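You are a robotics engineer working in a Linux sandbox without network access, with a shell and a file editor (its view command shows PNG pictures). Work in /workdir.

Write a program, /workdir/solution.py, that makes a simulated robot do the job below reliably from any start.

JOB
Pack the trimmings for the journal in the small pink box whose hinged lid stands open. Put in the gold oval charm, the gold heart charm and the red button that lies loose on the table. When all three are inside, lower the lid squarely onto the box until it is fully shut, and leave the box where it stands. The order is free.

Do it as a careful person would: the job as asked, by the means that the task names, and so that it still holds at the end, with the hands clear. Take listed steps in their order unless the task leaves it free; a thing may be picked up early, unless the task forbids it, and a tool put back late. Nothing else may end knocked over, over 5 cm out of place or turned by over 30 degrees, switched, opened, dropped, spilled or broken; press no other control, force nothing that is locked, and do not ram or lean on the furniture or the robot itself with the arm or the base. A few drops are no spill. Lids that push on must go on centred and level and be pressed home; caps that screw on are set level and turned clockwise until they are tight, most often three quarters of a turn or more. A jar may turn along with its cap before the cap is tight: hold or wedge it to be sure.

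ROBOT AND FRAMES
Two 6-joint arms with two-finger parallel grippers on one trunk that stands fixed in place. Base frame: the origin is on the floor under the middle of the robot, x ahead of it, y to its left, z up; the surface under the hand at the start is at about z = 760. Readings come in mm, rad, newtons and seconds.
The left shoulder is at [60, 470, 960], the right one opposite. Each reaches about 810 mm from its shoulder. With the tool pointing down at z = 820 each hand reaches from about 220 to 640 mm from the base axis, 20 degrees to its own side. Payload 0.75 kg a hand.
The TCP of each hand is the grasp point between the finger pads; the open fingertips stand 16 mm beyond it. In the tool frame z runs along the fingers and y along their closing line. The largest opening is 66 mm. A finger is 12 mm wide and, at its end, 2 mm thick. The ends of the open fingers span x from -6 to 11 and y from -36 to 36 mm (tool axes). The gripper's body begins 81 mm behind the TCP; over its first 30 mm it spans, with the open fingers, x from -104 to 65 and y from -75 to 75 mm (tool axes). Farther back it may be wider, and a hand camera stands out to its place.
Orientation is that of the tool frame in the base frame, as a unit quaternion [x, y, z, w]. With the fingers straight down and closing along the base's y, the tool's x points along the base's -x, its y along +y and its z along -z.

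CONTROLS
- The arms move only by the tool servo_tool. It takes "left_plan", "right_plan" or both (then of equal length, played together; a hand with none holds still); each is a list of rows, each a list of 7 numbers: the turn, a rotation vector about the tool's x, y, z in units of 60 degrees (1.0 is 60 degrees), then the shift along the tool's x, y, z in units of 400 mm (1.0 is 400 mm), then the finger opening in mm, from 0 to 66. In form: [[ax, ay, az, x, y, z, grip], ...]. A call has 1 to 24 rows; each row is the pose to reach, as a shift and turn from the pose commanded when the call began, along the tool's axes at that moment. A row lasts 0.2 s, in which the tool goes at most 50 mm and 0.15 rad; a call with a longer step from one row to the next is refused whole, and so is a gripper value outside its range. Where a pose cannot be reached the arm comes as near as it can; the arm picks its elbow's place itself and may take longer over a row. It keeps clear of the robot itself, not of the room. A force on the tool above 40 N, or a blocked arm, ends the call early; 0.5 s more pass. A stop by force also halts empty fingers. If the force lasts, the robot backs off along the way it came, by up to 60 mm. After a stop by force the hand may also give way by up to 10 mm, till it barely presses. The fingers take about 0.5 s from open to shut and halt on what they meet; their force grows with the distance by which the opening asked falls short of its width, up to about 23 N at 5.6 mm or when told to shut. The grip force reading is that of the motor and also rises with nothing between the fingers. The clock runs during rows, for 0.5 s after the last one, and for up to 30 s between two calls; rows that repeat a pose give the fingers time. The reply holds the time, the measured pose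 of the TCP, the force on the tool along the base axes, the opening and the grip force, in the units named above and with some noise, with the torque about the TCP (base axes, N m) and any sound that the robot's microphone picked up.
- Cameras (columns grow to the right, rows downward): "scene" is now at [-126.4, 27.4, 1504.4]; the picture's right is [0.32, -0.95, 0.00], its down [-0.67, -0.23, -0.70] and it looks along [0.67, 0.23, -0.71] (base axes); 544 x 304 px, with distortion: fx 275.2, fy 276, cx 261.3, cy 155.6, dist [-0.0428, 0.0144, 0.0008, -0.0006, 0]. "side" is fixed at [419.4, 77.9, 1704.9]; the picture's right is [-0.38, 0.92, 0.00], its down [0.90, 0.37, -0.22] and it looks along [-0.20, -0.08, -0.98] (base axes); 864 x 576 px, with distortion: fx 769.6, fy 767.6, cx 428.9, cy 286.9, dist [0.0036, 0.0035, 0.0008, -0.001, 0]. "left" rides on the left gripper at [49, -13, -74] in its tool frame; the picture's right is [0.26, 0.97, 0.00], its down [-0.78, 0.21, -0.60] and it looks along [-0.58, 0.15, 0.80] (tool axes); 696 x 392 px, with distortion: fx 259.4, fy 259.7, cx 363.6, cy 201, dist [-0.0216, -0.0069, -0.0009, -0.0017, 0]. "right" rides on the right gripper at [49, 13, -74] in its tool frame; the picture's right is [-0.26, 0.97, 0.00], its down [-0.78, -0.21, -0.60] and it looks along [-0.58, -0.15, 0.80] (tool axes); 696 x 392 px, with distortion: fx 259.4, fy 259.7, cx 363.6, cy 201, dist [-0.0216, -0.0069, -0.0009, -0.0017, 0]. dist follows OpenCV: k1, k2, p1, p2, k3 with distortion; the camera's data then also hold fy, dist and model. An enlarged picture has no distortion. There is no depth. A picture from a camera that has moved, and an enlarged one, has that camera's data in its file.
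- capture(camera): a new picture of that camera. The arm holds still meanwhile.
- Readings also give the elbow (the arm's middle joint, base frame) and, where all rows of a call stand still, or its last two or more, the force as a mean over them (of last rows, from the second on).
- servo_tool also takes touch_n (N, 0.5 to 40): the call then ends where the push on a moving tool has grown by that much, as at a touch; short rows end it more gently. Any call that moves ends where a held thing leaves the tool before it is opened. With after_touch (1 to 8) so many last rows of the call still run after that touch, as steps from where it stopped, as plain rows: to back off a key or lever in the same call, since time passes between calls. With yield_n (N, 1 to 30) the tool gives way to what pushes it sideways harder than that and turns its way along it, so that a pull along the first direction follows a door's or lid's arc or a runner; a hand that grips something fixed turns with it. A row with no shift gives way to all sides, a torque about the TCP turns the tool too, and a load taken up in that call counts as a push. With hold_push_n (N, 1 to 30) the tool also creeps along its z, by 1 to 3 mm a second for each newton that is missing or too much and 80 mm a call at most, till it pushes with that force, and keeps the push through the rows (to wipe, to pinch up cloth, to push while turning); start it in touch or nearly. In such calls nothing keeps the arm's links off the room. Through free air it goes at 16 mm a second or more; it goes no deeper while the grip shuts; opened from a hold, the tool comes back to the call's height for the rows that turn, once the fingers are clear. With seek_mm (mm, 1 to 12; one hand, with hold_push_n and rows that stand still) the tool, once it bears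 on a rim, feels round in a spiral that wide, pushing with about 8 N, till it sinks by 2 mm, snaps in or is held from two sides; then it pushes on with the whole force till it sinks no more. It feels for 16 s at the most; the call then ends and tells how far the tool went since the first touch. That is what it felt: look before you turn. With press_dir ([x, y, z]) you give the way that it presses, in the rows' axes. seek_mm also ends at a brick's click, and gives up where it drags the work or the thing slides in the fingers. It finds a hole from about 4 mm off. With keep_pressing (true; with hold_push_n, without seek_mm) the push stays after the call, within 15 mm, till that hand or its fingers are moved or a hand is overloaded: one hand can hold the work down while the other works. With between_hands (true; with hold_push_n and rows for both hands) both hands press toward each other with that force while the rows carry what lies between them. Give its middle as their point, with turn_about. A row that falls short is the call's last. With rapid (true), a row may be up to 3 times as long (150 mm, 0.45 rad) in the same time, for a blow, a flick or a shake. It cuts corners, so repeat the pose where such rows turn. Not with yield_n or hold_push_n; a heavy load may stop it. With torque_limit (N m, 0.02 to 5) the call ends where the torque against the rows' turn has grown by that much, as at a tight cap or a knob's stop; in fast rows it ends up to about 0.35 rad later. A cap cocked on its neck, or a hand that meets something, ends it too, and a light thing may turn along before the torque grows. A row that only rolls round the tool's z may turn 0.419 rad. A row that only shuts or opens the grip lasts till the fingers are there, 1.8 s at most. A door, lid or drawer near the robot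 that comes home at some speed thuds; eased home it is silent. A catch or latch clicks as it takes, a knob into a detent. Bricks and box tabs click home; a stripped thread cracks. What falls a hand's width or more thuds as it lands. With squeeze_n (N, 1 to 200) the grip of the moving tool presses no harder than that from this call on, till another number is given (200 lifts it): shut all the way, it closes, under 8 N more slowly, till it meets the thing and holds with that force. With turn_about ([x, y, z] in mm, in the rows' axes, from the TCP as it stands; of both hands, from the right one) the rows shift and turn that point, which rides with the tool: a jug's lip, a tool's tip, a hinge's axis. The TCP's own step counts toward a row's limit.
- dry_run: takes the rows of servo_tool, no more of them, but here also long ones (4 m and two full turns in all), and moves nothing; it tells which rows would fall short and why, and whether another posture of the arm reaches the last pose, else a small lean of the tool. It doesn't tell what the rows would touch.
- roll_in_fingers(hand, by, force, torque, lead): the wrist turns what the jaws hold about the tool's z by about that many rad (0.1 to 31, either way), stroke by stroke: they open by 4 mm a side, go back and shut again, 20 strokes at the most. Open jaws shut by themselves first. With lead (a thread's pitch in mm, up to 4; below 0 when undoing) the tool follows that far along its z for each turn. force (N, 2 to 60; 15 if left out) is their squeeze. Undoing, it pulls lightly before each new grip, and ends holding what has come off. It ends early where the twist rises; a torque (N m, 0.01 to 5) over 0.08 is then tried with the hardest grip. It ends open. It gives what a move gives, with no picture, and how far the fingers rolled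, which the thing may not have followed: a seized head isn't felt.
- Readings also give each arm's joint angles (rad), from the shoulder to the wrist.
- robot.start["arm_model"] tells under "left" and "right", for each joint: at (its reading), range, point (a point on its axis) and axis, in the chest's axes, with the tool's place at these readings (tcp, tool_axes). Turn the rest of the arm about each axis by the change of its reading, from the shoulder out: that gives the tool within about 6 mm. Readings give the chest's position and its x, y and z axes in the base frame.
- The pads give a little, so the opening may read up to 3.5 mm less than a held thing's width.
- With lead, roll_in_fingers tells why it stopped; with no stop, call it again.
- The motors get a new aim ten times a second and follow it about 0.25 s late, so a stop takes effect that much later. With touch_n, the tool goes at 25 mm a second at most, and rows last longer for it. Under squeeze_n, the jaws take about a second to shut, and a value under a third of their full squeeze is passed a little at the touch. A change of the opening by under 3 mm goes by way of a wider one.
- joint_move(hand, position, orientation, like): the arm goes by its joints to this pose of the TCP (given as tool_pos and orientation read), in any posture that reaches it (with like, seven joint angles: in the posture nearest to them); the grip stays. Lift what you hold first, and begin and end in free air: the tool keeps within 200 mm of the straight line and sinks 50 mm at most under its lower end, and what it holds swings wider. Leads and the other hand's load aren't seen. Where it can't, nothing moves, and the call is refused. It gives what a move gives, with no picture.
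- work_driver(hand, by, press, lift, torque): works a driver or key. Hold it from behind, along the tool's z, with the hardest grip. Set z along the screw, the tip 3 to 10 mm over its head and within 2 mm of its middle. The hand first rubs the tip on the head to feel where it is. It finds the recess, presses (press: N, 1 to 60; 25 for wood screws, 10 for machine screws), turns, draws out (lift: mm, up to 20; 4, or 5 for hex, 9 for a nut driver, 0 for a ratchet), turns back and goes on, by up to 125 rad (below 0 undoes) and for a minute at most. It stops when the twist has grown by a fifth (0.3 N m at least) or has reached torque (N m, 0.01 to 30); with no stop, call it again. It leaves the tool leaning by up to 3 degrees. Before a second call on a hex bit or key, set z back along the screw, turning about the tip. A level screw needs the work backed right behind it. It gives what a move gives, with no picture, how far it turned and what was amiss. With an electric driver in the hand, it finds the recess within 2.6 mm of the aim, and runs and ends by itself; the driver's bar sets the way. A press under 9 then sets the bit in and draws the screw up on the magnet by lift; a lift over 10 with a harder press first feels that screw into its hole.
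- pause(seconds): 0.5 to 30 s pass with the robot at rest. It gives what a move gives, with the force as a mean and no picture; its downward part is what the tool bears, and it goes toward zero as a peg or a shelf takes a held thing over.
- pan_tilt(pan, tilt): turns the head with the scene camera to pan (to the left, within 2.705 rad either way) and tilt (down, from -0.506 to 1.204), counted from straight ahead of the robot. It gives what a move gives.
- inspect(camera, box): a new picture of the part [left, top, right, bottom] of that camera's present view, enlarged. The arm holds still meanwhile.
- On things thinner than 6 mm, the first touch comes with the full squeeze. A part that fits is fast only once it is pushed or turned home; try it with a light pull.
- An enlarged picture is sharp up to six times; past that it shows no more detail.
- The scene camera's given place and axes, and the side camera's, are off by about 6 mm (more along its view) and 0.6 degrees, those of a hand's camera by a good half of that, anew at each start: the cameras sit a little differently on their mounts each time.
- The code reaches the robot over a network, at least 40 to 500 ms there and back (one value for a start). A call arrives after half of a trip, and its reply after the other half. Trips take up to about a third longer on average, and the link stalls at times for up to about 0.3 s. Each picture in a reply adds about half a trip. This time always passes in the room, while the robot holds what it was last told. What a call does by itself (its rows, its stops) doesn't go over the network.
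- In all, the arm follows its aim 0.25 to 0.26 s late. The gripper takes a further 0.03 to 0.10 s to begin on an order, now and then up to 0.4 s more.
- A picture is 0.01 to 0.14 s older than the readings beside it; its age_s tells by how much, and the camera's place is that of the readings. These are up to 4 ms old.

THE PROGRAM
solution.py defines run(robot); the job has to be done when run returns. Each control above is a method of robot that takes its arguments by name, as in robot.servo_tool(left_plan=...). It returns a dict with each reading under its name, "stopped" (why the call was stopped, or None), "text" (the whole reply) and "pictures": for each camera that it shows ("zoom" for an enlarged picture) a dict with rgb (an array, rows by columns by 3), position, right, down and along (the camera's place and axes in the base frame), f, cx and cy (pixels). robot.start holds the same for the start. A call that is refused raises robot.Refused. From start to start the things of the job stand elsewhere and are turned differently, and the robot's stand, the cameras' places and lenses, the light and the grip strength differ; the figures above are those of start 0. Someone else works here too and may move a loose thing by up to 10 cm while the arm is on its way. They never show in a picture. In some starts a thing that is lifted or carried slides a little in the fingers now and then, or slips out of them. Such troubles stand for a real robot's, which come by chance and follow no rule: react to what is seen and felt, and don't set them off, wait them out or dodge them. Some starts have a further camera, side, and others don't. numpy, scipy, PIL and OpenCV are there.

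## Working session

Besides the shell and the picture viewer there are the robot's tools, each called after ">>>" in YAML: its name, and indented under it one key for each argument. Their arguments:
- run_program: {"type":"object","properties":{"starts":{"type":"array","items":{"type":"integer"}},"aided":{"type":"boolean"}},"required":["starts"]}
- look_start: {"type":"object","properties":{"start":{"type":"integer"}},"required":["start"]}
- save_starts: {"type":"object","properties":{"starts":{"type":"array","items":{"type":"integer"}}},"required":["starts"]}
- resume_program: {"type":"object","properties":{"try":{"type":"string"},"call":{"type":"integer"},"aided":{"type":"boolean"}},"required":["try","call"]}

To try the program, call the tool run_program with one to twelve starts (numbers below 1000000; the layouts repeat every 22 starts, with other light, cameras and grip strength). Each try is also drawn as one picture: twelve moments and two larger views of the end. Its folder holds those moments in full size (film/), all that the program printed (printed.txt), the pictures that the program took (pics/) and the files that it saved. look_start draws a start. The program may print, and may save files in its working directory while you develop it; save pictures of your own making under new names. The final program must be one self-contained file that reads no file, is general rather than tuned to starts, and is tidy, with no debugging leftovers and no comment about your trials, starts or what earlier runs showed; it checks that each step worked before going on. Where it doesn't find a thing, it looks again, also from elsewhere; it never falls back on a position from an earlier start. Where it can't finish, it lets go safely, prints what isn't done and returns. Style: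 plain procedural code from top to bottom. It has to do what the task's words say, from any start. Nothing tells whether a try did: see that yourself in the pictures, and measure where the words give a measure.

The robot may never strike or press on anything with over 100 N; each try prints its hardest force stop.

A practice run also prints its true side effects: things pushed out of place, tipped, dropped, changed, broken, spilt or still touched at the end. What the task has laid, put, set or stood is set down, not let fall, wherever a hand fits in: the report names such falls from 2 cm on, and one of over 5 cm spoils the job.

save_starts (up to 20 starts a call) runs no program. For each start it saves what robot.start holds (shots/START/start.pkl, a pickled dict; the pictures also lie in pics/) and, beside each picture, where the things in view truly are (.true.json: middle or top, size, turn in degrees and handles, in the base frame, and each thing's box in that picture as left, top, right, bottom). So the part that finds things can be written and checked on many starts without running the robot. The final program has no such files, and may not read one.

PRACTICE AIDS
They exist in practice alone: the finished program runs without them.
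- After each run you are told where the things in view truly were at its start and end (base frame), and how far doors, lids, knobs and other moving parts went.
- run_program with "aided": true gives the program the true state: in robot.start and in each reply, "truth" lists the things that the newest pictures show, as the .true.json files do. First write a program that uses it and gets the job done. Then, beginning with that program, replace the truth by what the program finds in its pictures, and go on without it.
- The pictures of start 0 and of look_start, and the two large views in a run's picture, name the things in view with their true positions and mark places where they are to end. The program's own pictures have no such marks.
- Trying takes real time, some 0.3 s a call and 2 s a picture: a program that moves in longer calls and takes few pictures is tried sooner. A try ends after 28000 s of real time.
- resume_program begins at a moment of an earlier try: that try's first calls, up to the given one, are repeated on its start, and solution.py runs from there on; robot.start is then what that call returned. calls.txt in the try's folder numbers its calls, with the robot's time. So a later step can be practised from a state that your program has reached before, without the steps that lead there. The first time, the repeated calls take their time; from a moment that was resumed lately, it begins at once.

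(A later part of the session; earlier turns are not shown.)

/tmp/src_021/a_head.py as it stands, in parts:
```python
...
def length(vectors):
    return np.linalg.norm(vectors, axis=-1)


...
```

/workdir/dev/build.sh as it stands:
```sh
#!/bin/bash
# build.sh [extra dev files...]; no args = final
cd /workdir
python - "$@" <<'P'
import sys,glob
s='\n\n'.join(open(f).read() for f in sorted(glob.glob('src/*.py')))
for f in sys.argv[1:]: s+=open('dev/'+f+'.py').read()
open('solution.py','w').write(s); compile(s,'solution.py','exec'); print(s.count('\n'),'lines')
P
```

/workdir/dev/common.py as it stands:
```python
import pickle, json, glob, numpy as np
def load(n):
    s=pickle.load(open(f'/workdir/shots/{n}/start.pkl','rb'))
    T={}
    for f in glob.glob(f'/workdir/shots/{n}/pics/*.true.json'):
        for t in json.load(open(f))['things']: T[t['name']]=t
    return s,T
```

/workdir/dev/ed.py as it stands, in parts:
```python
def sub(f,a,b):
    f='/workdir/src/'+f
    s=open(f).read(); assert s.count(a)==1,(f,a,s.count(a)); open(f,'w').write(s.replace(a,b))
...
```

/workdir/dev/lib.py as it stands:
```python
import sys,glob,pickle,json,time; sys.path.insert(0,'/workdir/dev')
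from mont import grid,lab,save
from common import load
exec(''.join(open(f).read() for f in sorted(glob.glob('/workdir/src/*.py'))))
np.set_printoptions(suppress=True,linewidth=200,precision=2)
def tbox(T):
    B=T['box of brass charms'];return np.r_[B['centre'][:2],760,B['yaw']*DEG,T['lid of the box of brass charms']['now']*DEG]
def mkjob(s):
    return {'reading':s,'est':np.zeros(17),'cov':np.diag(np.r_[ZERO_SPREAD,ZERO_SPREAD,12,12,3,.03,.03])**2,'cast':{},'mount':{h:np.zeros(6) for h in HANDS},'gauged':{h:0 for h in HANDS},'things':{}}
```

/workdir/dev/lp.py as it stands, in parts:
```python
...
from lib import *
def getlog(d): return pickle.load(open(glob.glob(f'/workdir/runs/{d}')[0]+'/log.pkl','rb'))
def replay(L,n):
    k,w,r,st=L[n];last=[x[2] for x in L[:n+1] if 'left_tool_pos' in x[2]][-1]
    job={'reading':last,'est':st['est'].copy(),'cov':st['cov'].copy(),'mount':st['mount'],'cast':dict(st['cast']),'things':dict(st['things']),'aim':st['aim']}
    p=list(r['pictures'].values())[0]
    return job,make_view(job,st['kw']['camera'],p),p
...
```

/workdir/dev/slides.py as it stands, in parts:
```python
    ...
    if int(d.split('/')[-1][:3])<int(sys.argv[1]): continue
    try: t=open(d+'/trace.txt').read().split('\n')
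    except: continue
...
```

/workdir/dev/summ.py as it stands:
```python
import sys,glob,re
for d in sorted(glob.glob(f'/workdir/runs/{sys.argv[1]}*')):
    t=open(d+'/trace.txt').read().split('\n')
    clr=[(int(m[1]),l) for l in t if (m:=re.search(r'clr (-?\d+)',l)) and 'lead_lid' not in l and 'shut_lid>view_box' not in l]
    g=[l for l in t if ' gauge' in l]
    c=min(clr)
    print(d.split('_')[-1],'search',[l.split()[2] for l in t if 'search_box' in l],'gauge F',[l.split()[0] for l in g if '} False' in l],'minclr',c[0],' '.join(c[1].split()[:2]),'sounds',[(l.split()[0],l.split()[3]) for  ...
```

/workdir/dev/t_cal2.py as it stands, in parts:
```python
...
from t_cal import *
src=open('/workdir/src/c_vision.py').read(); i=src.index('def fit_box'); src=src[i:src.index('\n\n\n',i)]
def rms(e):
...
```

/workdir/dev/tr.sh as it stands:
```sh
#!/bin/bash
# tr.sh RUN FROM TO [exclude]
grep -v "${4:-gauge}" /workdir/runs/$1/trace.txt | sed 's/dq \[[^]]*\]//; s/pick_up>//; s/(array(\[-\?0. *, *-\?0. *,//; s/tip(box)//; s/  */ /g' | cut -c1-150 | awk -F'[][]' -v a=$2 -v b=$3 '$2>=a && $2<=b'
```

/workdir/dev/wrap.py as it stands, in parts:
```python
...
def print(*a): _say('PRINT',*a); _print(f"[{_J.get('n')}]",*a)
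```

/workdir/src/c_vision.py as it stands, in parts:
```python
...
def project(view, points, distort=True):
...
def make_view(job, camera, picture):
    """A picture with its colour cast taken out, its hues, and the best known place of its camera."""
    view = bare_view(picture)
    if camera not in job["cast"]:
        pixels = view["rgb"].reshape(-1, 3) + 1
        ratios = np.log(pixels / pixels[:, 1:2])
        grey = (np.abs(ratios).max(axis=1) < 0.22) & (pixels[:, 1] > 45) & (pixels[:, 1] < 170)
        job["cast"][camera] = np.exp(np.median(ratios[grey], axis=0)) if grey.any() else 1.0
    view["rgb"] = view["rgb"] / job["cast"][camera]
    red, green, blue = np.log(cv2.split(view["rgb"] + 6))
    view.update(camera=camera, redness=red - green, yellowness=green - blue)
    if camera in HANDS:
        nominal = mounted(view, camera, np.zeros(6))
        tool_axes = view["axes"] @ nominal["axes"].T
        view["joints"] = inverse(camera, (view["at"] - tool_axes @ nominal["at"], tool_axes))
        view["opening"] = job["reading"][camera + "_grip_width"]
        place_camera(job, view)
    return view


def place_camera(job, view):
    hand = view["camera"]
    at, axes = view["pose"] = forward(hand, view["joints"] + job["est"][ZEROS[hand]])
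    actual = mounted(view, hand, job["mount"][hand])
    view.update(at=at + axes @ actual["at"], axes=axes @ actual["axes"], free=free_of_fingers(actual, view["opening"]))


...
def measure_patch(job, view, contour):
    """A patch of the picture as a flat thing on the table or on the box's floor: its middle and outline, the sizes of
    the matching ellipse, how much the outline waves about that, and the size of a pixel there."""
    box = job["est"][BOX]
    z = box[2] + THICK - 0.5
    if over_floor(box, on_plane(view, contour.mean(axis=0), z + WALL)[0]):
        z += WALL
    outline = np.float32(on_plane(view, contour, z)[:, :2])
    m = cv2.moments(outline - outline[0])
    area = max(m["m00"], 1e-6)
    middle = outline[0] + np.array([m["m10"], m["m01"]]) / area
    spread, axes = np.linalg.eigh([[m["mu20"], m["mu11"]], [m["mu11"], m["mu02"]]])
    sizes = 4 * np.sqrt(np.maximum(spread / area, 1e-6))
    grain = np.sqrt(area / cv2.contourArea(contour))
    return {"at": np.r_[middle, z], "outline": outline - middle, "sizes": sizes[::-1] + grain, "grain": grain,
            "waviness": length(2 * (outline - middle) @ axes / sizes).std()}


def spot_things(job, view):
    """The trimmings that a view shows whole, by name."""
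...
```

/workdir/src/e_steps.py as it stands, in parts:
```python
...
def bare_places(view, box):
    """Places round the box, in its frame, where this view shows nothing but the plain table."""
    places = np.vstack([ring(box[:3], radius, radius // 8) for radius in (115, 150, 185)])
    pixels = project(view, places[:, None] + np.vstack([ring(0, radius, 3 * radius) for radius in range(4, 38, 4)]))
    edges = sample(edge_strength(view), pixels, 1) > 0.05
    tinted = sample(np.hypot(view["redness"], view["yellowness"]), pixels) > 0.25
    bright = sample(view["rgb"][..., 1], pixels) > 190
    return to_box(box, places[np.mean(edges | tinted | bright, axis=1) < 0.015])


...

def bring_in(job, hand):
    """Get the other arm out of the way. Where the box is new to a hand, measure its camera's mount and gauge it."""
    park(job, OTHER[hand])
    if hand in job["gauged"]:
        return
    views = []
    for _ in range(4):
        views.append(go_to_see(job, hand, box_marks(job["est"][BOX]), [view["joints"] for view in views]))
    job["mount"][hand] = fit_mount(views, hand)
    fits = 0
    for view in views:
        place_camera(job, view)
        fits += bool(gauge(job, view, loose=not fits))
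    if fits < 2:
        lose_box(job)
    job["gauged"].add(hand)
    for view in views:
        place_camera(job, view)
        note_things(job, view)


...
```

>>> run_program:
  starts: [1000,1001,1002,1003,1004,1005,1006,1007,1008,1009,1010]

```text
start 1000: the program ran to its end; ended at 529 s after 280 calls; force stops 0; side effects: none; picture: runs/024_start1000/film.png
truly, at the start (base frame, mm): oval charm middle [431.0, 214.0, 761.0], turned -136.0 degrees; box of brass charms middle [454.0, 22.0, 778.0], turned 101.0 degrees; heart charm middle [356.0, -50.0, 761.0], turned -153.0 degrees; button middle [268.0, -113.0, 762.0], turned -118.0 degrees; lid of the box of brass charms middle [395.0, 11.0, 842.0], turned to 105.0 degrees (shut 0.0, open 105.0); square acrylic block middle [552.0, -171.0, 770.0], turned -77.0 degrees; long lettering stamp middle [552.0, -171.0, 764.0], turned 103.0 degrees
truly, at the end (base frame, mm): oval charm middle [449.0, -7.0, 765.0], turned -59.0 degrees; box of brass charms middle [448.0, 23.0, 778.0], turned 103.0 degrees; heart charm middle [469.0, -7.0, 767.0], turned 51.0 degrees; button middle [428.0, 45.0, 766.0], turned -58.0 degrees; lid of the box of brass charms middle [452.0, 24.0, 799.0], turned to -0.0 degrees (shut 0.0, open 105.0); white tag middle [540.0, -610.0, 760.0], turned -96.0 degrees; heat tool switch middle [660.0, -621.0, 820.0], slid to 0.0 (shut 0.0, open 12.0); heat tool cord middle [462.0, -796.0, 765.0]; kraft backing card middle [535.0, -750.0, 760.0], turned -86.0 degrees; heat tool middle [660.0, -608.0, 788.0], turned -90.0 degrees; ink pad lid middle [614.0, -278.0, 766.0], turned -4.0 degrees
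truly, parts that move: lid of the box of brass charms turns from 0 (shut) to 105 (open) degrees: 105 at the start, -0 to 105 on the way, -0 at the end; heat tool switch slides from 0 (shut) to 12 (open) mm: 0 at the start, 0 to 0 on the way, 0 at the end
[176] Setback: the left arm stopped short: stopped in row 6 (left hand): the held thing left the tool; the commanded pose is now the measured one
[176] Setback: the button slipped out of the fingers
[280] The trimmings are in the box and its lid is shut.

start 1001: the program ran to its end; ended at 351 s after 188 calls; force stops 0; side effects: none; picture: runs/024_start1001/film.png
truly, at the start (base frame, mm): oval charm middle [505.0, 191.0, 761.0], turned -93.0 degrees; box of brass charms middle [345.0, -72.0, 778.0], turned 77.0 degrees; heart charm middle [468.0, -128.0, 761.0], turned -155.0 degrees; button middle [457.0, -170.0, 762.0], turned -127.0 degrees; lid of the box of brass charms middle [287.0, -59.0, 842.0], turned to 105.0 degrees (shut 0.0, open 105.0); square acrylic block middle [552.0, -272.0, 770.0], turned -77.0 degrees; long lettering stamp middle [552.0, -272.0, 764.0], turned 103.0 degrees; pink ledger card middle [615.0, -67.0, 763.0], turned -82.0 degrees; black ink pad middle [659.0, -259.0, 771.0], turned -74.0 degrees; scrap paper sheet middle [655.0, -28.0, 763.0], its own corners [[522.0, 119.0, 763.0], [565.0, -204.0, 763.0], [789.0, -174.0, 763.0], [746.0, 149.0, 763.0]], 100% lying open; ink pad lid middle [614.0, -378.0, 766.0], turned -4.0 degrees
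truly, at the end (base frame, mm): oval charm middle [326.0, -101.0, 765.0], turned -85.0 degrees; box of brass charms middle [340.0, -69.0, 778.0], turned 76.0 degrees; heart charm middle [338.0, -42.0, 765.0], turned -33.0 degrees; button middle [332.0, -69.0, 766.0], turned -26.0 degrees; lid of the box of brass charms middle [344.0, -70.0, 799.0], turned to -0.0 degrees (shut 0.0, open 105.0); square acrylic block middle [552.0, -272.0, 770.0], turned -77.0 degrees; ink pad lid middle [614.0, -378.0, 766.0], turned -4.0 degrees; long lettering stamp middle [552.0, -272.0, 764.0], turned 103.0 degrees; manila tag middle [535.0, 705.0, 760.0], turned -82.0 degrees; white tag middle [540.0, -710.0, 760.0], turned -96.0 degrees
truly, parts that move: lid of the box of brass charms turns from 0 (shut) to 105 (open) degrees: 105 at the start, -0 to 105 on the way, -0 at the end
[188] The trimmings are in the box and its lid is shut.

start 1002: the program ran to its end; ended at 376 s after 198 calls; force stops 0; side effects: none; picture: runs/024_start1002/film.png
truly, at the start (base frame, mm): oval charm middle [337.0, 162.0, 761.0], turned -87.0 degrees; box of brass charms middle [366.0, 72.0, 778.0], turned 16.0 degrees; heart charm middle [365.0, -160.0, 761.0], turned -55.0 degrees; button middle [409.0, -134.0, 762.0], turned 34.0 degrees; lid of the box of brass charms middle [349.0, 129.0, 842.0], turned to 105.0 degrees (shut 0.0, open 105.0); pink ledger card middle [616.0, 33.0, 763.0], turned -82.0 degrees; square acrylic block middle [552.0, -172.0, 770.0], turned -77.0 degrees; long lettering stamp middle [552.0, -172.0, 764.0], turned 103.0 degrees; scrap paper sheet middle [656.0, 72.0, 763.0], its own corners [[522.0, 219.0, 763.0], [565.0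, -104.0, 763.0], [789.0, -74.0, 763.0], [746.0, 249.0, 763.0]], 100% lying open
truly, at the end (base frame, mm): oval charm middle [388.0, 92.0, 765.0], turned 178.0 degrees; box of brass charms middle [364.0, 78.0, 778.0], turned 16.0 degrees; heart charm middle [346.0, 75.0, 765.0], turned -22.0 degrees; button middle [368.0, 100.0, 766.0], turned -160.0 degrees; lid of the box of brass charms middle [365.0, 74.0, 799.0], turned to -0.0 degrees (shut 0.0, open 105.0); white tag middle [540.0, -610.0, 760.0], turned -96.0 degrees; heat tool switch middle [660.0, -621.0, 820.0], slid to 0.0 (shut 0.0, open 12.0); ink pad lid middle [614.0, -278.0, 766.0], turned -4.0 degrees; heat tool middle [660.0, -608.0, 788.0], turned -90.0 degrees; heat tool cord middle [462.0, -796.0, 765.0]; kraft backing card middle [535.0, -750.0, 760.0], turned -86.0 degrees
truly, parts that move: lid of the box of brass charms turns from 0 (shut) to 105 (open) degrees: 105 at the start, -0 to 105 on the way, -0 at the end; heat tool switch slides from 0 (shut) to 12 (open) mm: 0 at the start, 0 to 0 on the way, 0 at the end
[127] Setback: the button is not where it was seen
[198] The trimmings are in the box and its lid is shut.

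start 1003: the program ran to its end; ended at 335 s after 169 calls; force stops 0; side effects: none; picture: runs/024_start1003/film.png
truly, at the start (base frame, mm): oval charm middle [478.0, 232.0, 761.0], turned -25.0 degrees; box of brass charms middle [363.0, -2.0, 778.0], turned 154.0 degrees; heart charm middle [396.0, -184.0, 761.0], turned 44.0 degrees; button middle [462.0, -160.0, 762.0], turned 133.0 degrees; lid of the box of brass charms middle [336.0, -55.0, 842.0], turned to 105.0 degrees (shut 0.0, open 105.0); square acrylic block middle [552.0, -171.0, 770.0], turned -77.0 degrees; long lettering stamp middle [552.0, -171.0, 764.0], turned 103.0 degrees; ink pad lid middle [614.0, -278.0, 766.0], turned -4.0 degrees; black ink pad middle [659.0, -159.0, 771.0], turned -74.0 degrees; pink ledger card middle [615.0, 33.0, 763.0], turned -82.0 degrees; scrap paper sheet middle [655.0, 72.0, 763.0], its own corners [[522.0, 219.0, 763.0], [565.0, -104.0, 763.0], [789.0, -74.0, 763.0], [746.0, 249.0, 763.0]], 100% lying open; small monogram stamp middle [728.0, -199.0, 764.0], turned -106.0 degrees; grey pear stamp middle [740.0, -245.0, 765.0], turned -90.0 degrees
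truly, at the end (base frame, mm): oval charm middle [380.0, -24.0, 765.0], turned 161.0 degrees; box of brass charms middle [361.0, -5.0, 778.0], turned 153.0 degrees; heart charm middle [355.0, 8.0, 765.0], turned 65.0 degrees; button middle [382.0, 6.0, 766.0], turned 125.0 degrees; lid of the box of brass charms middle [363.0, -1.0, 799.0], turned to -0.0 degrees (shut 0.0, open 105.0); white tag middle [540.0, -610.0, 760.0], turned -96.0 degrees; heat tool switch middle [660.0, -621.0, 820.0], slid to 0.0 (shut 0.0, open 12.0); ink pad lid middle [614.0, -278.0, 766.0], turned -4.0 degrees; heat tool middle [660.0, -608.0, 788.0], turned -90.0 degrees; heat tool cord middle [462.0, -796.0, 765.0]; kraft backing card middle [535.0, -750.0, 760.0], turned -86.0 degrees
truly, parts that move: lid of the box of brass charms turns from 0 (shut) to 105 (open) degrees: 105 at the start, -0 to 105 on the way, -0 at the end; heat tool switch slides from 0 (shut) to 12 (open) mm: 0 at the start, 0 to 0 on the way, 0 at the end
[169] The trimmings are in the box and its lid is shut.

start 1004: the program ran to its end; ended at 352 s after 183 calls; force stops 0; side effects: none; picture: runs/024_start1004/film.png
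truly, at the start (base frame, mm): oval charm middle [350.0, 114.0, 761.0], turned 61.0 degrees; box of brass charms middle [363.0, 23.0, 778.0], turned 15.0 degrees; heart charm middle [394.0, -170.0, 761.0], turned -55.0 degrees; button middle [379.0, -53.0, 762.0], turned 53.0 degrees; lid of the box of brass charms middle [347.0, 81.0, 842.0], turned to 105.0 degrees (shut 0.0, open 105.0); square acrylic block middle [552.0, -171.0, 770.0], turned -77.0 degrees; long lettering stamp middle [552.0, -171.0, 764.0], turned 103.0 degrees; pink ledger card middle [615.0, 33.0, 763.0], turned -82.0 degrees; scrap paper sheet middle [655.0, 72.0, 763.0], its own corners [[522.0, 219.0, 763.0], [565.0, -104.0, 763.0], [789.0, -74.0, 763.0], [746.0, 249.0, 763.0]], 100% lying open; black ink pad middle [659.0, -159.0, 771.0], turned -74.0 degrees; ink pad lid middle [614.0, -278.0, 766.0], turned -4.0 degrees
truly, at the end (base frame, mm): oval charm middle [392.0, 29.0, 765.0], turned 6.0 degrees; box of brass charms middle [363.0, 27.0, 778.0], turned 15.0 degrees; heart charm middle [337.0, 34.0, 765.0], turned -29.0 degrees; button middle [368.0, 41.0, 766.0], turned -134.0 degrees; lid of the box of brass charms middle [364.0, 24.0, 799.0], turned to -0.0 degrees (shut 0.0, open 105.0); white tag middle [540.0, -610.0, 760.0], turned -96.0 degrees; heat tool switch middle [660.0, -621.0, 820.0], slid to 0.0 (shut 0.0, open 12.0); ink pad lid middle [614.0, -278.0, 766.0], turned -4.0 degrees; heat tool middle [660.0, -608.0, 788.0], turned -90.0 degrees; kraft backing card middle [535.0, -750.0, 760.0], turned -86.0 degrees; heat tool cord middle [462.0, -796.0, 765.0]
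truly, parts that move: lid of the box of brass charms turns from 0 (shut) to 105 (open) degrees: 105 at the start, -0 to 105 on the way, -0 at the end; heat tool switch slides from 0 (shut) to 12 (open) mm: 0 at the start, 0 to 0 on the way, 0 at the end
[183] The trimmings are in the box and its lid is shut.

start 1005: the program ran to its end; ended at 369 s after 201 calls; force stops 0; side effects: none; picture: runs/024_start1005/film.png
truly, at the start (base frame, mm): oval charm middle [474.0, 158.0, 761.0], turned -41.0 degrees; box of brass charms middle [369.0, 106.0, 778.0], turned -96.0 degrees; heart charm middle [434.0, -70.0, 761.0], turned -111.0 degrees; button middle [441.0, -186.0, 762.0], turned 119.0 degrees; lid of the box of brass charms middle [428.0, 100.0, 842.0], turned to 105.0 degrees (shut 0.0, open 105.0); square acrylic block middle [552.0, -171.0, 770.0], turned -77.0 degrees; long lettering stamp middle [552.0, -171.0, 764.0], turned 103.0 degrees; pink ledger card middle [615.0, 33.0, 763.0], turned -82.0 degrees
truly, at the end (base frame, mm): oval charm middle [366.0, 78.0, 765.0], turned 68.0 degrees; box of brass charms middle [371.0, 105.0, 778.0], turned -95.0 degrees; heart charm middle [382.0, 131.0, 765.0], turned 13.0 degrees; button middle [384.0, 104.0, 766.0], turned 31.0 degrees; lid of the box of brass charms middle [367.0, 105.0, 799.0], turned to -0.0 degrees (shut 0.0, open 105.0); white tag middle [540.0, -610.0, 760.0], turned -96.0 degrees; heat tool switch middle [660.0, -621.0, 820.0], slid to 0.0 (shut 0.0, open 12.0); ink pad lid middle [614.0, -278.0, 766.0], turned -4.0 degrees; heat tool middle [660.0, -608.0, 788.0], turned -90.0 degrees; heat tool cord middle [462.0, -796.0, 765.0]; kraft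 backing card middle [535.0, -750.0, 760.0], turned -86.0 degrees
truly, parts that move: lid of the box of brass charms turns from 0 (shut) to 105 (open) degrees: 105 at the start, -0 to 105 on the way, -0 at the end; heat tool switch slides from 0 (shut) to 12 (open) mm: 0 at the start, 0 to 0 on the way, 0 at the end
[201] The trimmings are in the box and its lid is shut.

start 1006: the program ran to its end; ended at 362 s after 182 calls; force stops 0; side effects: none; picture: runs/024_start1006/film.png
truly, at the start (base frame, mm): oval charm middle [484.0, 165.0, 761.0], turned -12.0 degrees; box of brass charms middle [400.0, 65.0, 778.0], turned -78.0 degrees; heart charm middle [397.0, -210.0, 761.0], turned -108.0 degrees; button middle [319.0, -87.0, 762.0], turned -1.0 degrees; lid of the box of brass charms middle [458.0, 77.0, 842.0], turned to 105.0 degrees (shut 0.0, open 105.0); square acrylic block middle [552.0, -272.0, 770.0], turned -77.0 degrees; long lettering stamp middle [552.0, -272.0, 764.0], turned 103.0 degrees; pink ledger card middle [615.0, -67.0, 763.0], turned -82.0 degrees; scrap paper sheet middle [655.0, -28.0, 763.0], its own corners [[522.0, 119.0, 763.0], [565.0, -204.0, 763.0], [789.0, -174.0, 763.0], [746.0, 149.0, 763.0]], 100% lying open; black ink pad middle [659.0, -259.0, 771.0], turned -74.0 degrees; ink pad lid middle [614.0, -378.0, 766.0], turned -4.0 degrees
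truly, at the end (base frame, mm): oval charm middle [396.0, 106.0, 765.0], turned -44.0 degrees; box of brass charms middle [402.0, 64.0, 778.0], turned -77.0 degrees; heart charm middle [410.0, 77.0, 765.0], turned 22.0 degrees; button middle [396.0, 58.0, 766.0], turned 86.0 degrees; lid of the box of brass charms middle [398.0, 64.0, 799.0], turned to -0.0 degrees (shut 0.0, open 105.0); square acrylic block middle [552.0, -272.0, 770.0], turned -77.0 degrees; manila tag middle [535.0, 705.0, 760.0], turned -82.0 degrees; ink pad lid middle [614.0, -378.0, 766.0], turned -4.0 degrees; long lettering stamp middle [552.0, -272.0, 764.0], turned 103.0 degrees; white tag middle [540.0, -710.0, 760.0], turned -96.0 degrees
truly, parts that move: lid of the box of brass charms turns from 0 (shut) to 105 (open) degrees: 105 at the start, -0 to 105 on the way, -0 at the end
[58] Setback: the left arm stopped short: stopped in row 5 (left hand): the held thing left the tool; the commanded pose is now the measured one
[58] Setback: the oval charm slipped out of the fingers
[182] The trimmings are in the box and its lid is shut.

start 1007: the program ran to its end; ended at 364 s after 221 calls; force stops 0; side effects: none; picture: runs/024_start1007/film.png
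truly, at the start (base frame, mm): oval charm middle [636.0, -534.0, 761.0], turned 173.0 degrees; box of brass charms middle [452.0, -600.0, 778.0], turned -155.0 degrees; heart charm middle [485.0, -774.0, 761.0], turned -175.0 degrees; button middle [436.0, -728.0, 762.0], turned -59.0 degrees; lid of the box of brass charms middle [477.0, -655.0, 842.0], turned to 105.0 degrees (shut 0.0, open 105.0)
truly, at the end (base frame, mm): oval charm middle [431.0, -617.0, 765.0], turned 14.0 degrees; box of brass charms middle [455.0, -604.0, 778.0], turned -156.0 degrees; heart charm middle [470.0, -589.0, 765.0], turned -16.0 degrees; button middle [458.0, -608.0, 766.0], turned 114.0 degrees; lid of the box of brass charms middle [453.0, -600.0, 799.0], turned to -0.0 degrees (shut 0.0, open 105.0)
truly, parts that move: lid of the box of brass charms turns from 0 (shut) to 105 (open) degrees: 105 at the start, -0 to 105 on the way, -0 at the end
[22] Setback: the oval charm is not where it was seen
[221] The trimmings are in the box and its lid is shut.

start 1008: the program ran to its end; ended at 357 s after 204 calls; force stops 0; side effects: none; picture: runs/024_start1008/film.png
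truly, at the start (base frame, mm): oval charm middle [490.0, 190.0, 761.0], turned -29.0 degrees; box of brass charms middle [419.0, 29.0, 778.0], turned -82.0 degrees; heart charm middle [394.0, -97.0, 761.0], turned 5.0 degrees; button middle [325.0, -119.0, 762.0], turned -105.0 degrees; lid of the box of brass charms middle [478.0, 37.0, 842.0], turned to 105.0 degrees (shut 0.0, open 105.0); square acrylic block middle [552.0, -171.0, 770.0], turned -77.0 degrees; long lettering stamp middle [552.0, -171.0, 764.0], turned 103.0 degrees; pink ledger card middle [615.0, 33.0, 763.0], turned -82.0 degrees; scrap paper sheet middle [655.0, 72.0, 763.0], its own corners [[522.0, 219.0, 763.0], [565.0, -104.0, 763.0], [789.0, -74.0, 763.0], [746.0, 249.0, 763.0]], 100% lying open; ink pad lid middle [614.0, -278.0, 766.0], turned -4.0 degrees; black ink pad middle [659.0, -159.0, 771.0], turned -74.0 degrees
truly, at the end (base frame, mm): oval charm middle [433.0, 6.0, 765.0], turned 74.0 degrees; box of brass charms middle [421.0, 29.0, 778.0], turned -82.0 degrees; heart charm middle [429.0, 56.0, 765.0], turned 19.0 degrees; button middle [417.0, 32.0, 766.0], turned 142.0 degrees; lid of the box of brass charms middle [417.0, 29.0, 799.0], turned to -0.0 degrees (shut 0.0, open 105.0); white tag middle [540.0, -610.0, 760.0], turned -96.0 degrees; heat tool switch middle [660.0, -621.0, 820.0], slid to 0.0 (shut 0.0, open 12.0); ink pad lid middle [614.0, -278.0, 766.0], turned -4.0 degrees; heat tool middle [660.0, -608.0, 788.0], turned -90.0 degrees; kraft backing card middle [535.0, -750.0, 760.0], turned -86.0 degrees; heat tool cord middle [462.0, -796.0, 765.0]
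truly, parts that move: lid of the box of brass charms turns from 0 (shut) to 105 (open) degrees: 105 at the start, -0 to 105 on the way, -0 at the end; heat tool switch slides from 0 (shut) to 12 (open) mm: 0 at the start, 0 to 0 on the way, 0 at the end
[89] Setback: the heart charm is not where it was seen
[204] The trimmings are in the box and its lid is shut.

start 1009: the program ran to its end; ended at 480 s after 221 calls; force stops 0; side effects: none; picture: runs/024_start1009/film.png
truly, at the start (base frame, mm): oval charm middle [354.0, 122.0, 761.0], turned -99.0 degrees; box of brass charms middle [383.0, -11.0, 778.0], turned -22.0 degrees; heart charm middle [424.0, -218.0, 761.0], turned 17.0 degrees; button middle [436.0, -111.0, 762.0], turned 113.0 degrees; lid of the box of brass charms middle [405.0, 44.0, 842.0], turned to 105.0 degrees (shut 0.0, open 105.0); pink ledger card middle [615.0, -67.0, 763.0], turned -82.0 degrees; scrap paper sheet middle [655.0, -28.0, 763.0], its own corners [[522.0, 119.0, 763.0], [565.0, -204.0, 763.0], [789.0, -174.0, 763.0], [746.0, 149.0, 763.0]], 100% lying open; square acrylic block middle [552.0, -272.0, 770.0], turned -77.0 degrees; long lettering stamp middle [552.0, -272.0, 764.0], turned 103.0 degrees
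truly, at the end (base frame, mm): oval charm middle [411.0, -12.0, 765.0], turned -40.0 degrees; box of brass charms middle [385.0, -8.0, 778.0], turned -22.0 degrees; heart charm middle [389.0, 9.0, 765.0], turned -49.0 degrees; button middle [351.0, 7.0, 766.0], turned -101.0 degrees; lid of the box of brass charms middle [384.0, -11.0, 799.0], turned to -0.0 degrees (shut 0.0, open 105.0); square acrylic block middle [552.0, -272.0, 770.0], turned -77.0 degrees; ink pad lid middle [614.0, -378.0, 766.0], turned -4.0 degrees; long lettering stamp middle [552.0, -272.0, 764.0], turned 103.0 degrees; manila tag middle [535.0, 705.0, 760.0], turned -82.0 degrees; white tag middle [540.0, -710.0, 760.0], turned -96.0 degrees
truly, parts that move: lid of the box of brass charms turns from 0 (shut) to 105 (open) degrees: 105 at the start, -0 to 105 on the way, -0 at the end
[89] Setback: the heart charm is not where it was seen
[99] Setback: the heart charm is not where it was seen
[119] Setback: the right arm stopped short: stopped in row 5 (right hand): the held thing left the tool; the commanded pose is now the measured one
[119] Setback: the heart charm slipped out of the fingers
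[221] The trimmings are in the box and its lid is shut.

start 1010: the program ran to its end; ended at 277 s after 159 calls; force stops 0; side effects: none; picture: runs/024_start1010/film.png
truly, at the start (base frame, mm): oval charm middle [475.0, 203.0, 761.0], turned 121.0 degrees; box of brass charms middle [360.0, 30.0, 778.0], turned 26.0 degrees; heart charm middle [366.0, -166.0, 761.0], turned -153.0 degrees; button middle [313.0, -148.0, 762.0], turned -30.0 degrees; lid of the box of brass charms middle [334.0, 84.0, 842.0], turned to 105.0 degrees (shut 0.0, open 105.0); pink ledger card middle [615.0, -67.0, 763.0], turned -82.0 degrees; scrap paper sheet middle [655.0, -28.0, 763.0], its own corners [[522.0, 119.0, 763.0], [565.0, -204.0, 763.0], [789.0, -174.0, 763.0], [746.0, 149.0, 763.0]], 100% lying open; square acrylic block middle [552.0, -272.0, 770.0], turned -77.0 degrees; long lettering stamp middle [552.0, -272.0, 764.0], turned 103.0 degrees
truly, at the end (base frame, mm): oval charm middle [380.0, 32.0, 765.0], turned 25.0 degrees; box of brass charms middle [362.0, 32.0, 778.0], turned 26.0 degrees; heart charm middle [340.0, 31.0, 765.0], turned -19.0 degrees; button middle [381.0, 61.0, 766.0], turned -169.0 degrees; lid of the box of brass charms middle [364.0, 28.0, 799.0], turned to -0.0 degrees (shut 0.0, open 105.0); square acrylic block middle [552.0, -272.0, 770.0], turned -77.0 degrees; ink pad lid middle [614.0, -378.0, 766.0], turned -4.0 degrees; long lettering stamp middle [552.0, -272.0, 764.0], turned 103.0 degrees; manila tag middle [535.0, 705.0, 760.0], turned -82.0 degrees; white tag middle [540.0, -710.0, 760.0], turned -96.0 degrees
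truly, parts that move: lid of the box of brass charms turns from 0 (shut) to 105 (open) degrees: 105 at the start, -0 to 105 on the way, -0 at the end
[159] The trimmings are in the box and its lid is shut.
```

```bash
cd /workdir/dev; cp -r ../src /tmp/src_024; python summ.py 024 | cut -c1-220
```

```text
start1000 search ['0.98'] gauge F [] minclr 7 [114] put_down>glide sounds [('[176]', 'in'), ('[272]', 'thud')] lid ['0.4'] scan 18 highcarry 0
start1001 search ['0.95'] gauge F [] minclr 10 [73] put_down>glide sounds [] lid ['0.'] scan 0 highcarry 0
start1002 search ['0.93'] gauge F ['[25]', '[25]'] minclr 11 [61] put_down sounds [('[190]', 'thud')] lid ['-0.3'] scan 1 highcarry 0
start1003 search ['0.93'] gauge F [] minclr 7 [126] put_down>glide sounds [] lid ['0.2'] scan 0 highcarry 0
start1004 search ['0.92'] gauge F ['[22]', '[22]'] minclr 9 [133] put_down sounds [] lid ['-1.2'] scan 0 highcarry 0
start1005 search ['0.94'] gauge F [] minclr 10 [156] put_down sounds [('[193]', 'thud')] lid ['-0.9'] scan 0 highcarry 0
start1006 search ['0.98'] gauge F [] minclr 8 [57] put_down sounds [('[58]', 'in')] lid ['0.'] scan 0 highcarry 0
start1007 search ['0.87'] gauge F [] minclr 9 [116] put_down sounds [] lid ['-0.'] scan 0 highcarry 0
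start1008 search ['0.80'] gauge F ['[48]', '[48]'] minclr 10 [157] put_down sounds [] lid ['-0.8'] scan 1 highcarry 0
start1009 search ['0.97'] gauge F [] minclr 6 [143] put_down sounds [('[119]', 'in')] lid ['-0.2'] scan 0 highcarry 0
start1010 search ['0.95'] gauge F [] minclr 9 [42] put_down>glide sounds [] lid ['0.4'] scan 0 highcarry 0
```

View /workdir/runs/024_start1009/film.png

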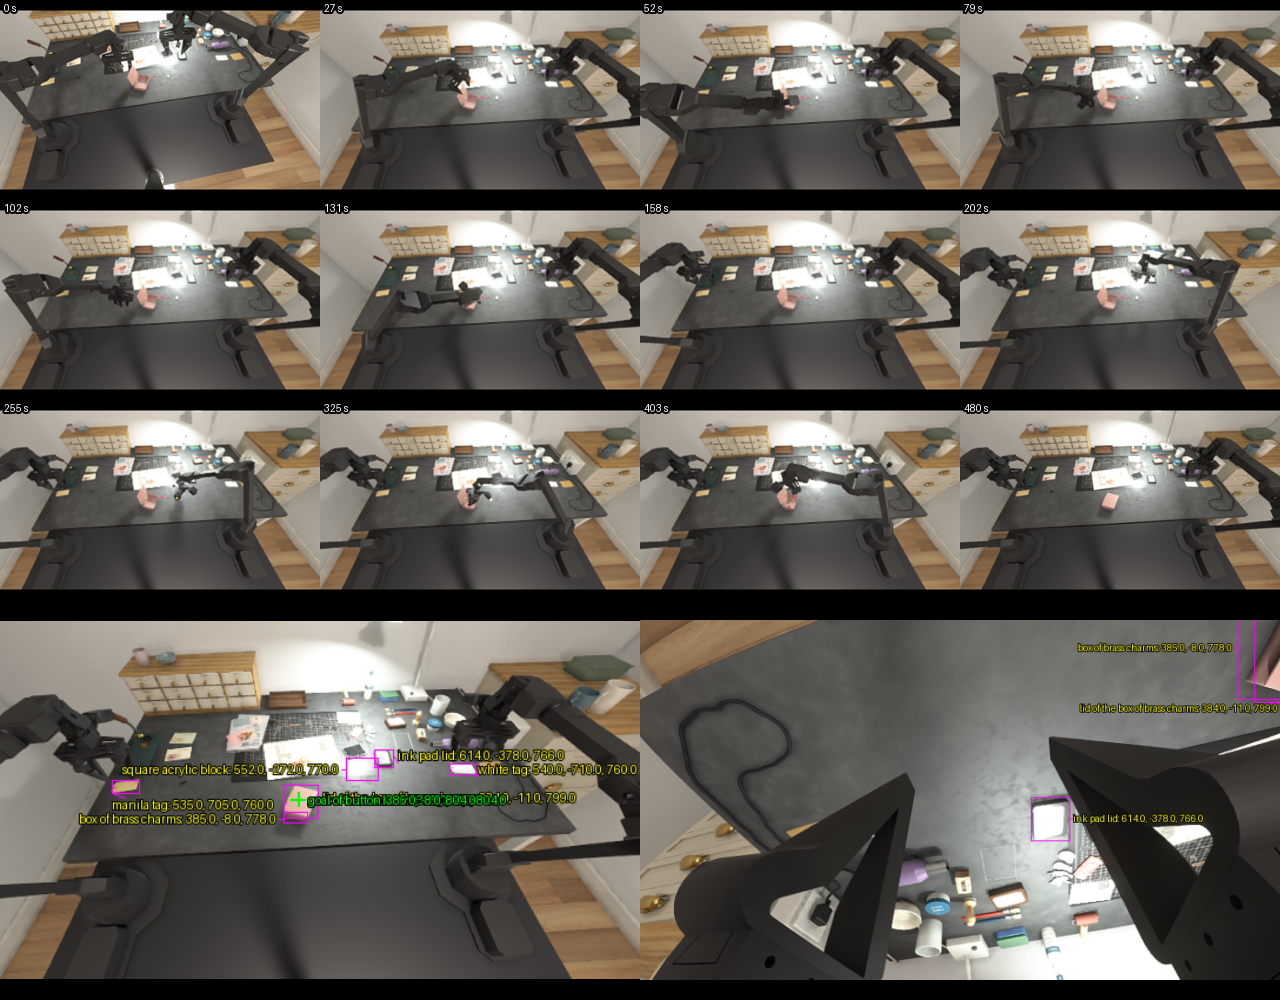

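```bash
cd /workdir/dev; export OMP_NUM_THREADS=1; ./tr.sh 024_start1009 84 108 "gauge\|glide\|travel\|plan_slide\|touch"; python lp.py 024_start1009 2 0.8 89 99
```

```text
[84] seen right butt [ 437.6 -110.9] [21.7 20.8] m0.0; hear [ 423.5 -215.9] [25.3 19.9] m0.0;
[84] plan_pick right 0.7 0 42.0 {} litter 0
[84] lid_angle None cost 4.1 0.0s
[87] seen right hear [ 423.8 -217.3] [25.6 20.1] m0.1;
[89] seen right
[89] PRINT Setback: the heart charm is not where it was seen
[90] plan_pick left inf 20 43.0 {} litter 0
[90] plan_pick right 0.7 0 43.0 {} litter 0
[92] seen right hear [ 423.2 -216. ] [25.3 19.9] m0.0; butt [ 436.9 -111.3] [20.8 20.4] m0.1; oval [410.3 -16. ] [25.8 16.7] m1.1;
[92] plan_pick right 1.0 0 42.0 {} litter 0
[92] lid_angle None cost 4.4 0.0s
[95] seen right hear [ 422.2 -216.8] [25.9 20.4] m0.2; butt [ 436.5 -111.7] [20.1 18.9] m6.0;
[97] seen right hear [ 422.5 -217.2] [25.8 20.5] m0.3;
[99] seen right
[99] PRINT Setback: the heart charm is not where it was seen
[100] plan_pick left inf 20 43.0 {} litter 0
[100] plan_pick right 2.4 0 43.0 {} litter 0
[102] seen right butt [ 436.8 -110.7] [21.5 21. ] m0.2; hear [ 422.9 -215.9] [25.9 20.8] m0.2; oval [410.4 -15.6] [25.5 17.6] m0.7;
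[102] plan_pick right 3.3 0 43.0 {} litter 0
[102] lid_angle None cost 6.7 0.0s
[106] seen right hear [ 423.4 -217.6] [25.7 20.2] m0.2;
[108] seen right hear [ 423.4 -218. ] [25.8 20.1] m0.3;
```

View /workdir/dev/m.png

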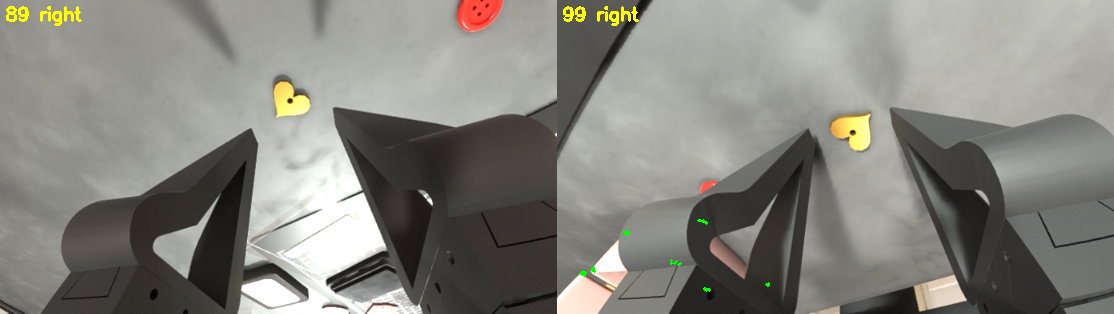

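```bash
cd /workdir/dev; export OMP_NUM_THREADS=1; cat > t_miss.py <<'E'
import lib
from lp import *
L=getlog(sys.argv[1])
_m=lib.measure_patch
def mp(job,v,c):
    t=_m(job,v,c)
    if 10<t['sizes'][0]<40 and min(length(t['at']-o['at']) for o in job['things'].values())<12: print('   ',t['at'],t['sizes'],'wav %.3f'%t['waviness'],'grain %.2f'%t['grain'])
    return t
lib.measure_patch=mp
for n in map(int,sys.argv[2:]):
    job,v,p=replay(L,n); print(n); print(spot_things(job,v).keys())
    c=np.int32(project(v,job['things']['heart charm']['at']))
    print(np.int32(100*v['yellowness'][c[1]-24:c[1]+25:6,c[0]-30:c[0]+31:5])); print(v['rgb'][c[1]-40,c[0]],v['rgb'][c[1]+10,c[0]],v['rgb'][c[1]-10,c[0]])
E
python t_miss.py 024_start1009 89 99; ls *.py | tr '\n' ' '
```

```text
89
    [ 419.45 -217.38  759.99] [18.29 17.39] wav 0.274 grain 0.48
    [ 419.96 -217.51  759.99] [20.72 19.91] wav 0.320 grain 0.48
    [ 419.96 -217.51  759.99] [20.72 19.91] wav 0.320 grain 0.48
dict_keys([])
[[ -1  -2  -1  43  59  62  28  -1  -1  -2  -2  -2  -2]
 [ -1  -2  28  69  70  70  67  16  -2  -2  -2  -2  -1]
 [ -1  -2  47  70  69  69  68  50  -1  -1  -2  -2  -2]
 [ -2  -2  45  69  69  68  64 103  55  55  58   0  -2]
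 [ -2  -2  20  68  68  61  61  57  59  55  51  30  -2]
 [ -2  -2   3  66  66  64  59  53  49  44  40  26  -2]
 [ -2  -2   0  57  62  56  50  43  38  33  26   0  -2]
 [ -2  -2  -1  43  32  23  20  17   9   2  -2  -2  -2]
 [ -2  -2  -2  -2  -2  -2  -2  -2  -2  -2  -2  -3  -2]]
[165.3  173.17 177.04] [246.35 254.74 146.72] [246.6  239.83 117.97]
99
    [ 426.03 -214.53  760.04] [19.9  17.11] wav 0.317 grain 0.46
    [ 425.16 -215.04  760.04] [23.44 20.97] wav 0.293 grain 0.46
    [ 425.16 -215.04  760.04] [23.44 20.97] wav 0.293 grain 0.46
dict_keys([])
[[ -2  -1  -2  -1  -1  -1  -1  -1   0   7  16  -2  -2]
 [ -2   1  39  64  73  72  68  62  54  44  21  -2  -2]
 [  5  66  72  72  73  72  69  61  50  38   9  -1  -2]
 [ 39  73  74  73  73  71  69  60  47  36  20  -2  -2]
 [ 10  74  73  73  72  78 134  58  45  33  31  -2  -2]
 [ -2  15  59  68  57  66  64  58  45  33  26  -2  -1]
 [ -2  -2  -2  -1  -1  61  69  60  46  33  22  -1  -1]
 [ -1  -2  -2  -2  -1  34  70  62  48  35   3  -2  -1]
 [ -1  -1  -1  -2  -2  -2   6  27  22   0  -2  -2  -2]]
[174.42 181.12 184.94] [246.37 254.13 122.98] [246.4  254.82 124.36]
col_cal.py col_lead.py col_vb.py common.py ed.py err.py err2.py fing.py geo.py gp.py jt.py kin.py lag.py leans.py lib.py lp.py mont.py moves.py mp.py p1.py p2.py p3.py pinch.py probe_lib.py res.py showfit.py slides.py summ.py t2.py t3.py t_bare.py t_cal.py t_cal2.py t_carry.py t_cov.py t_false.py t_find.py t_g.py t_lead.py t_lit.py t_miss.py t_mount.py t_plan.py t_re.py t_relay.py t_sb.py t_shape.py t_strain.py t_vb.py t_vb2.py tilt.py truth.py v1.py v2.py wrap.py x.py 
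```

```bash
cd /workdir/dev; export OMP_NUM_THREADS=1; python - <<'E'
from ed import *
sub('c_vision.py','''    view["rgb"] = view["rgb"] / job["cast"][camera]
''','''    view["rgb"] = np.minimum(view["rgb"] / job["cast"][camera], 255 / np.max(job["cast"][camera]))
''')
E
cat > t_seen.py <<'E'
from lp import *
import re
gain=loss=same=0
for d in sorted(sum([glob.glob('/workdir/runs/'+a+'*') for a in sys.argv[1:]],[])):
    L=pickle.load(open(d+'/log.pkl','rb')); T=open(d+'/trace.txt').read().split('\n'); o=[]
    for l in T:
        m=re.match(r'\[(\d+)\] +seen (left|right)',l)
        if not m or 'bring_in' in L[int(m[1])][1]: continue
        n=int(m[1]); job,v,p=replay(L,n); job['est']=L[min(n+1,len(L)-1)][3]['est']; place_camera(job,v)
        S=spot_things(job,v); new={k[:4] for k in S}; old=set(re.findall(r'(oval|hear|butt) \[',l))
        gain+=len(new-old);loss+=len(old-new);same+=len(old&new)
        if new!=old: o.append((n,'+',new-old,'-',old-new))
    if o: print(d[-13:],o)
print(gain,loss,same)
E
python t_seen.py 024 023 022 020
```

```text
/023_start251 [(117, '+', {'hear'}, '-', set())]
024_start1003 [(106, '+', set(), '-', {'hear'})]
024_start1009 [(89, '+', {'hear'}, '-', set()), (99, '+', {'hear'}, '-', set())]
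3 1 2272
```

```bash
cd /workdir/dev; export OMP_NUM_THREADS=1; cat > t_lost.py <<'E'
import glob,re,sys,numpy as np
for d in sorted(sum([glob.glob('/workdir/runs/'+a+'*') for a in sys.argv[1:]],[])):
    T=open(d+'/trace.txt').read().split('\n')
    for i,l in enumerate(T):
        m=re.search(r'the (\w+).* is not where it was seen',l)
        if m:
            f=lambda ls:[np.array(x[1].split(),float) for l in ls if (x:=re.search(m[1][:4]+r' \[([^\]]*)\]',l))]
            print(d[-8:],l.split()[0],m[1],'moved %.0f'%np.linalg.norm(f(T[:i-2])[-1]-f(T[i:])[0]),end='; ')
E
python t_lost.py 020 022 023 024; cd ..; dev/build.sh wrap
```

```text
start222 [88] heart moved 69; start224 [101] heart moved 70; start227 [23] oval moved 68; start229 [24] oval moved 63; start233 [21] oval moved 101; start234 [22] oval moved 82; start236 [91] heart moved 55; start237 [57] heart moved 84; start252 [67] heart moved 85; start241 [23] oval moved 66; start242 [22] oval moved 102; start251 [117] heart moved 1; start285 [23] oval moved 80; tart1002 [127] button moved 84; tart1007 [22] oval moved 86; tart1008 [89] heart moved 94; tart1009 [89] heart moved 1; tart1009 [99] heart moved 1; 1605 lines
```

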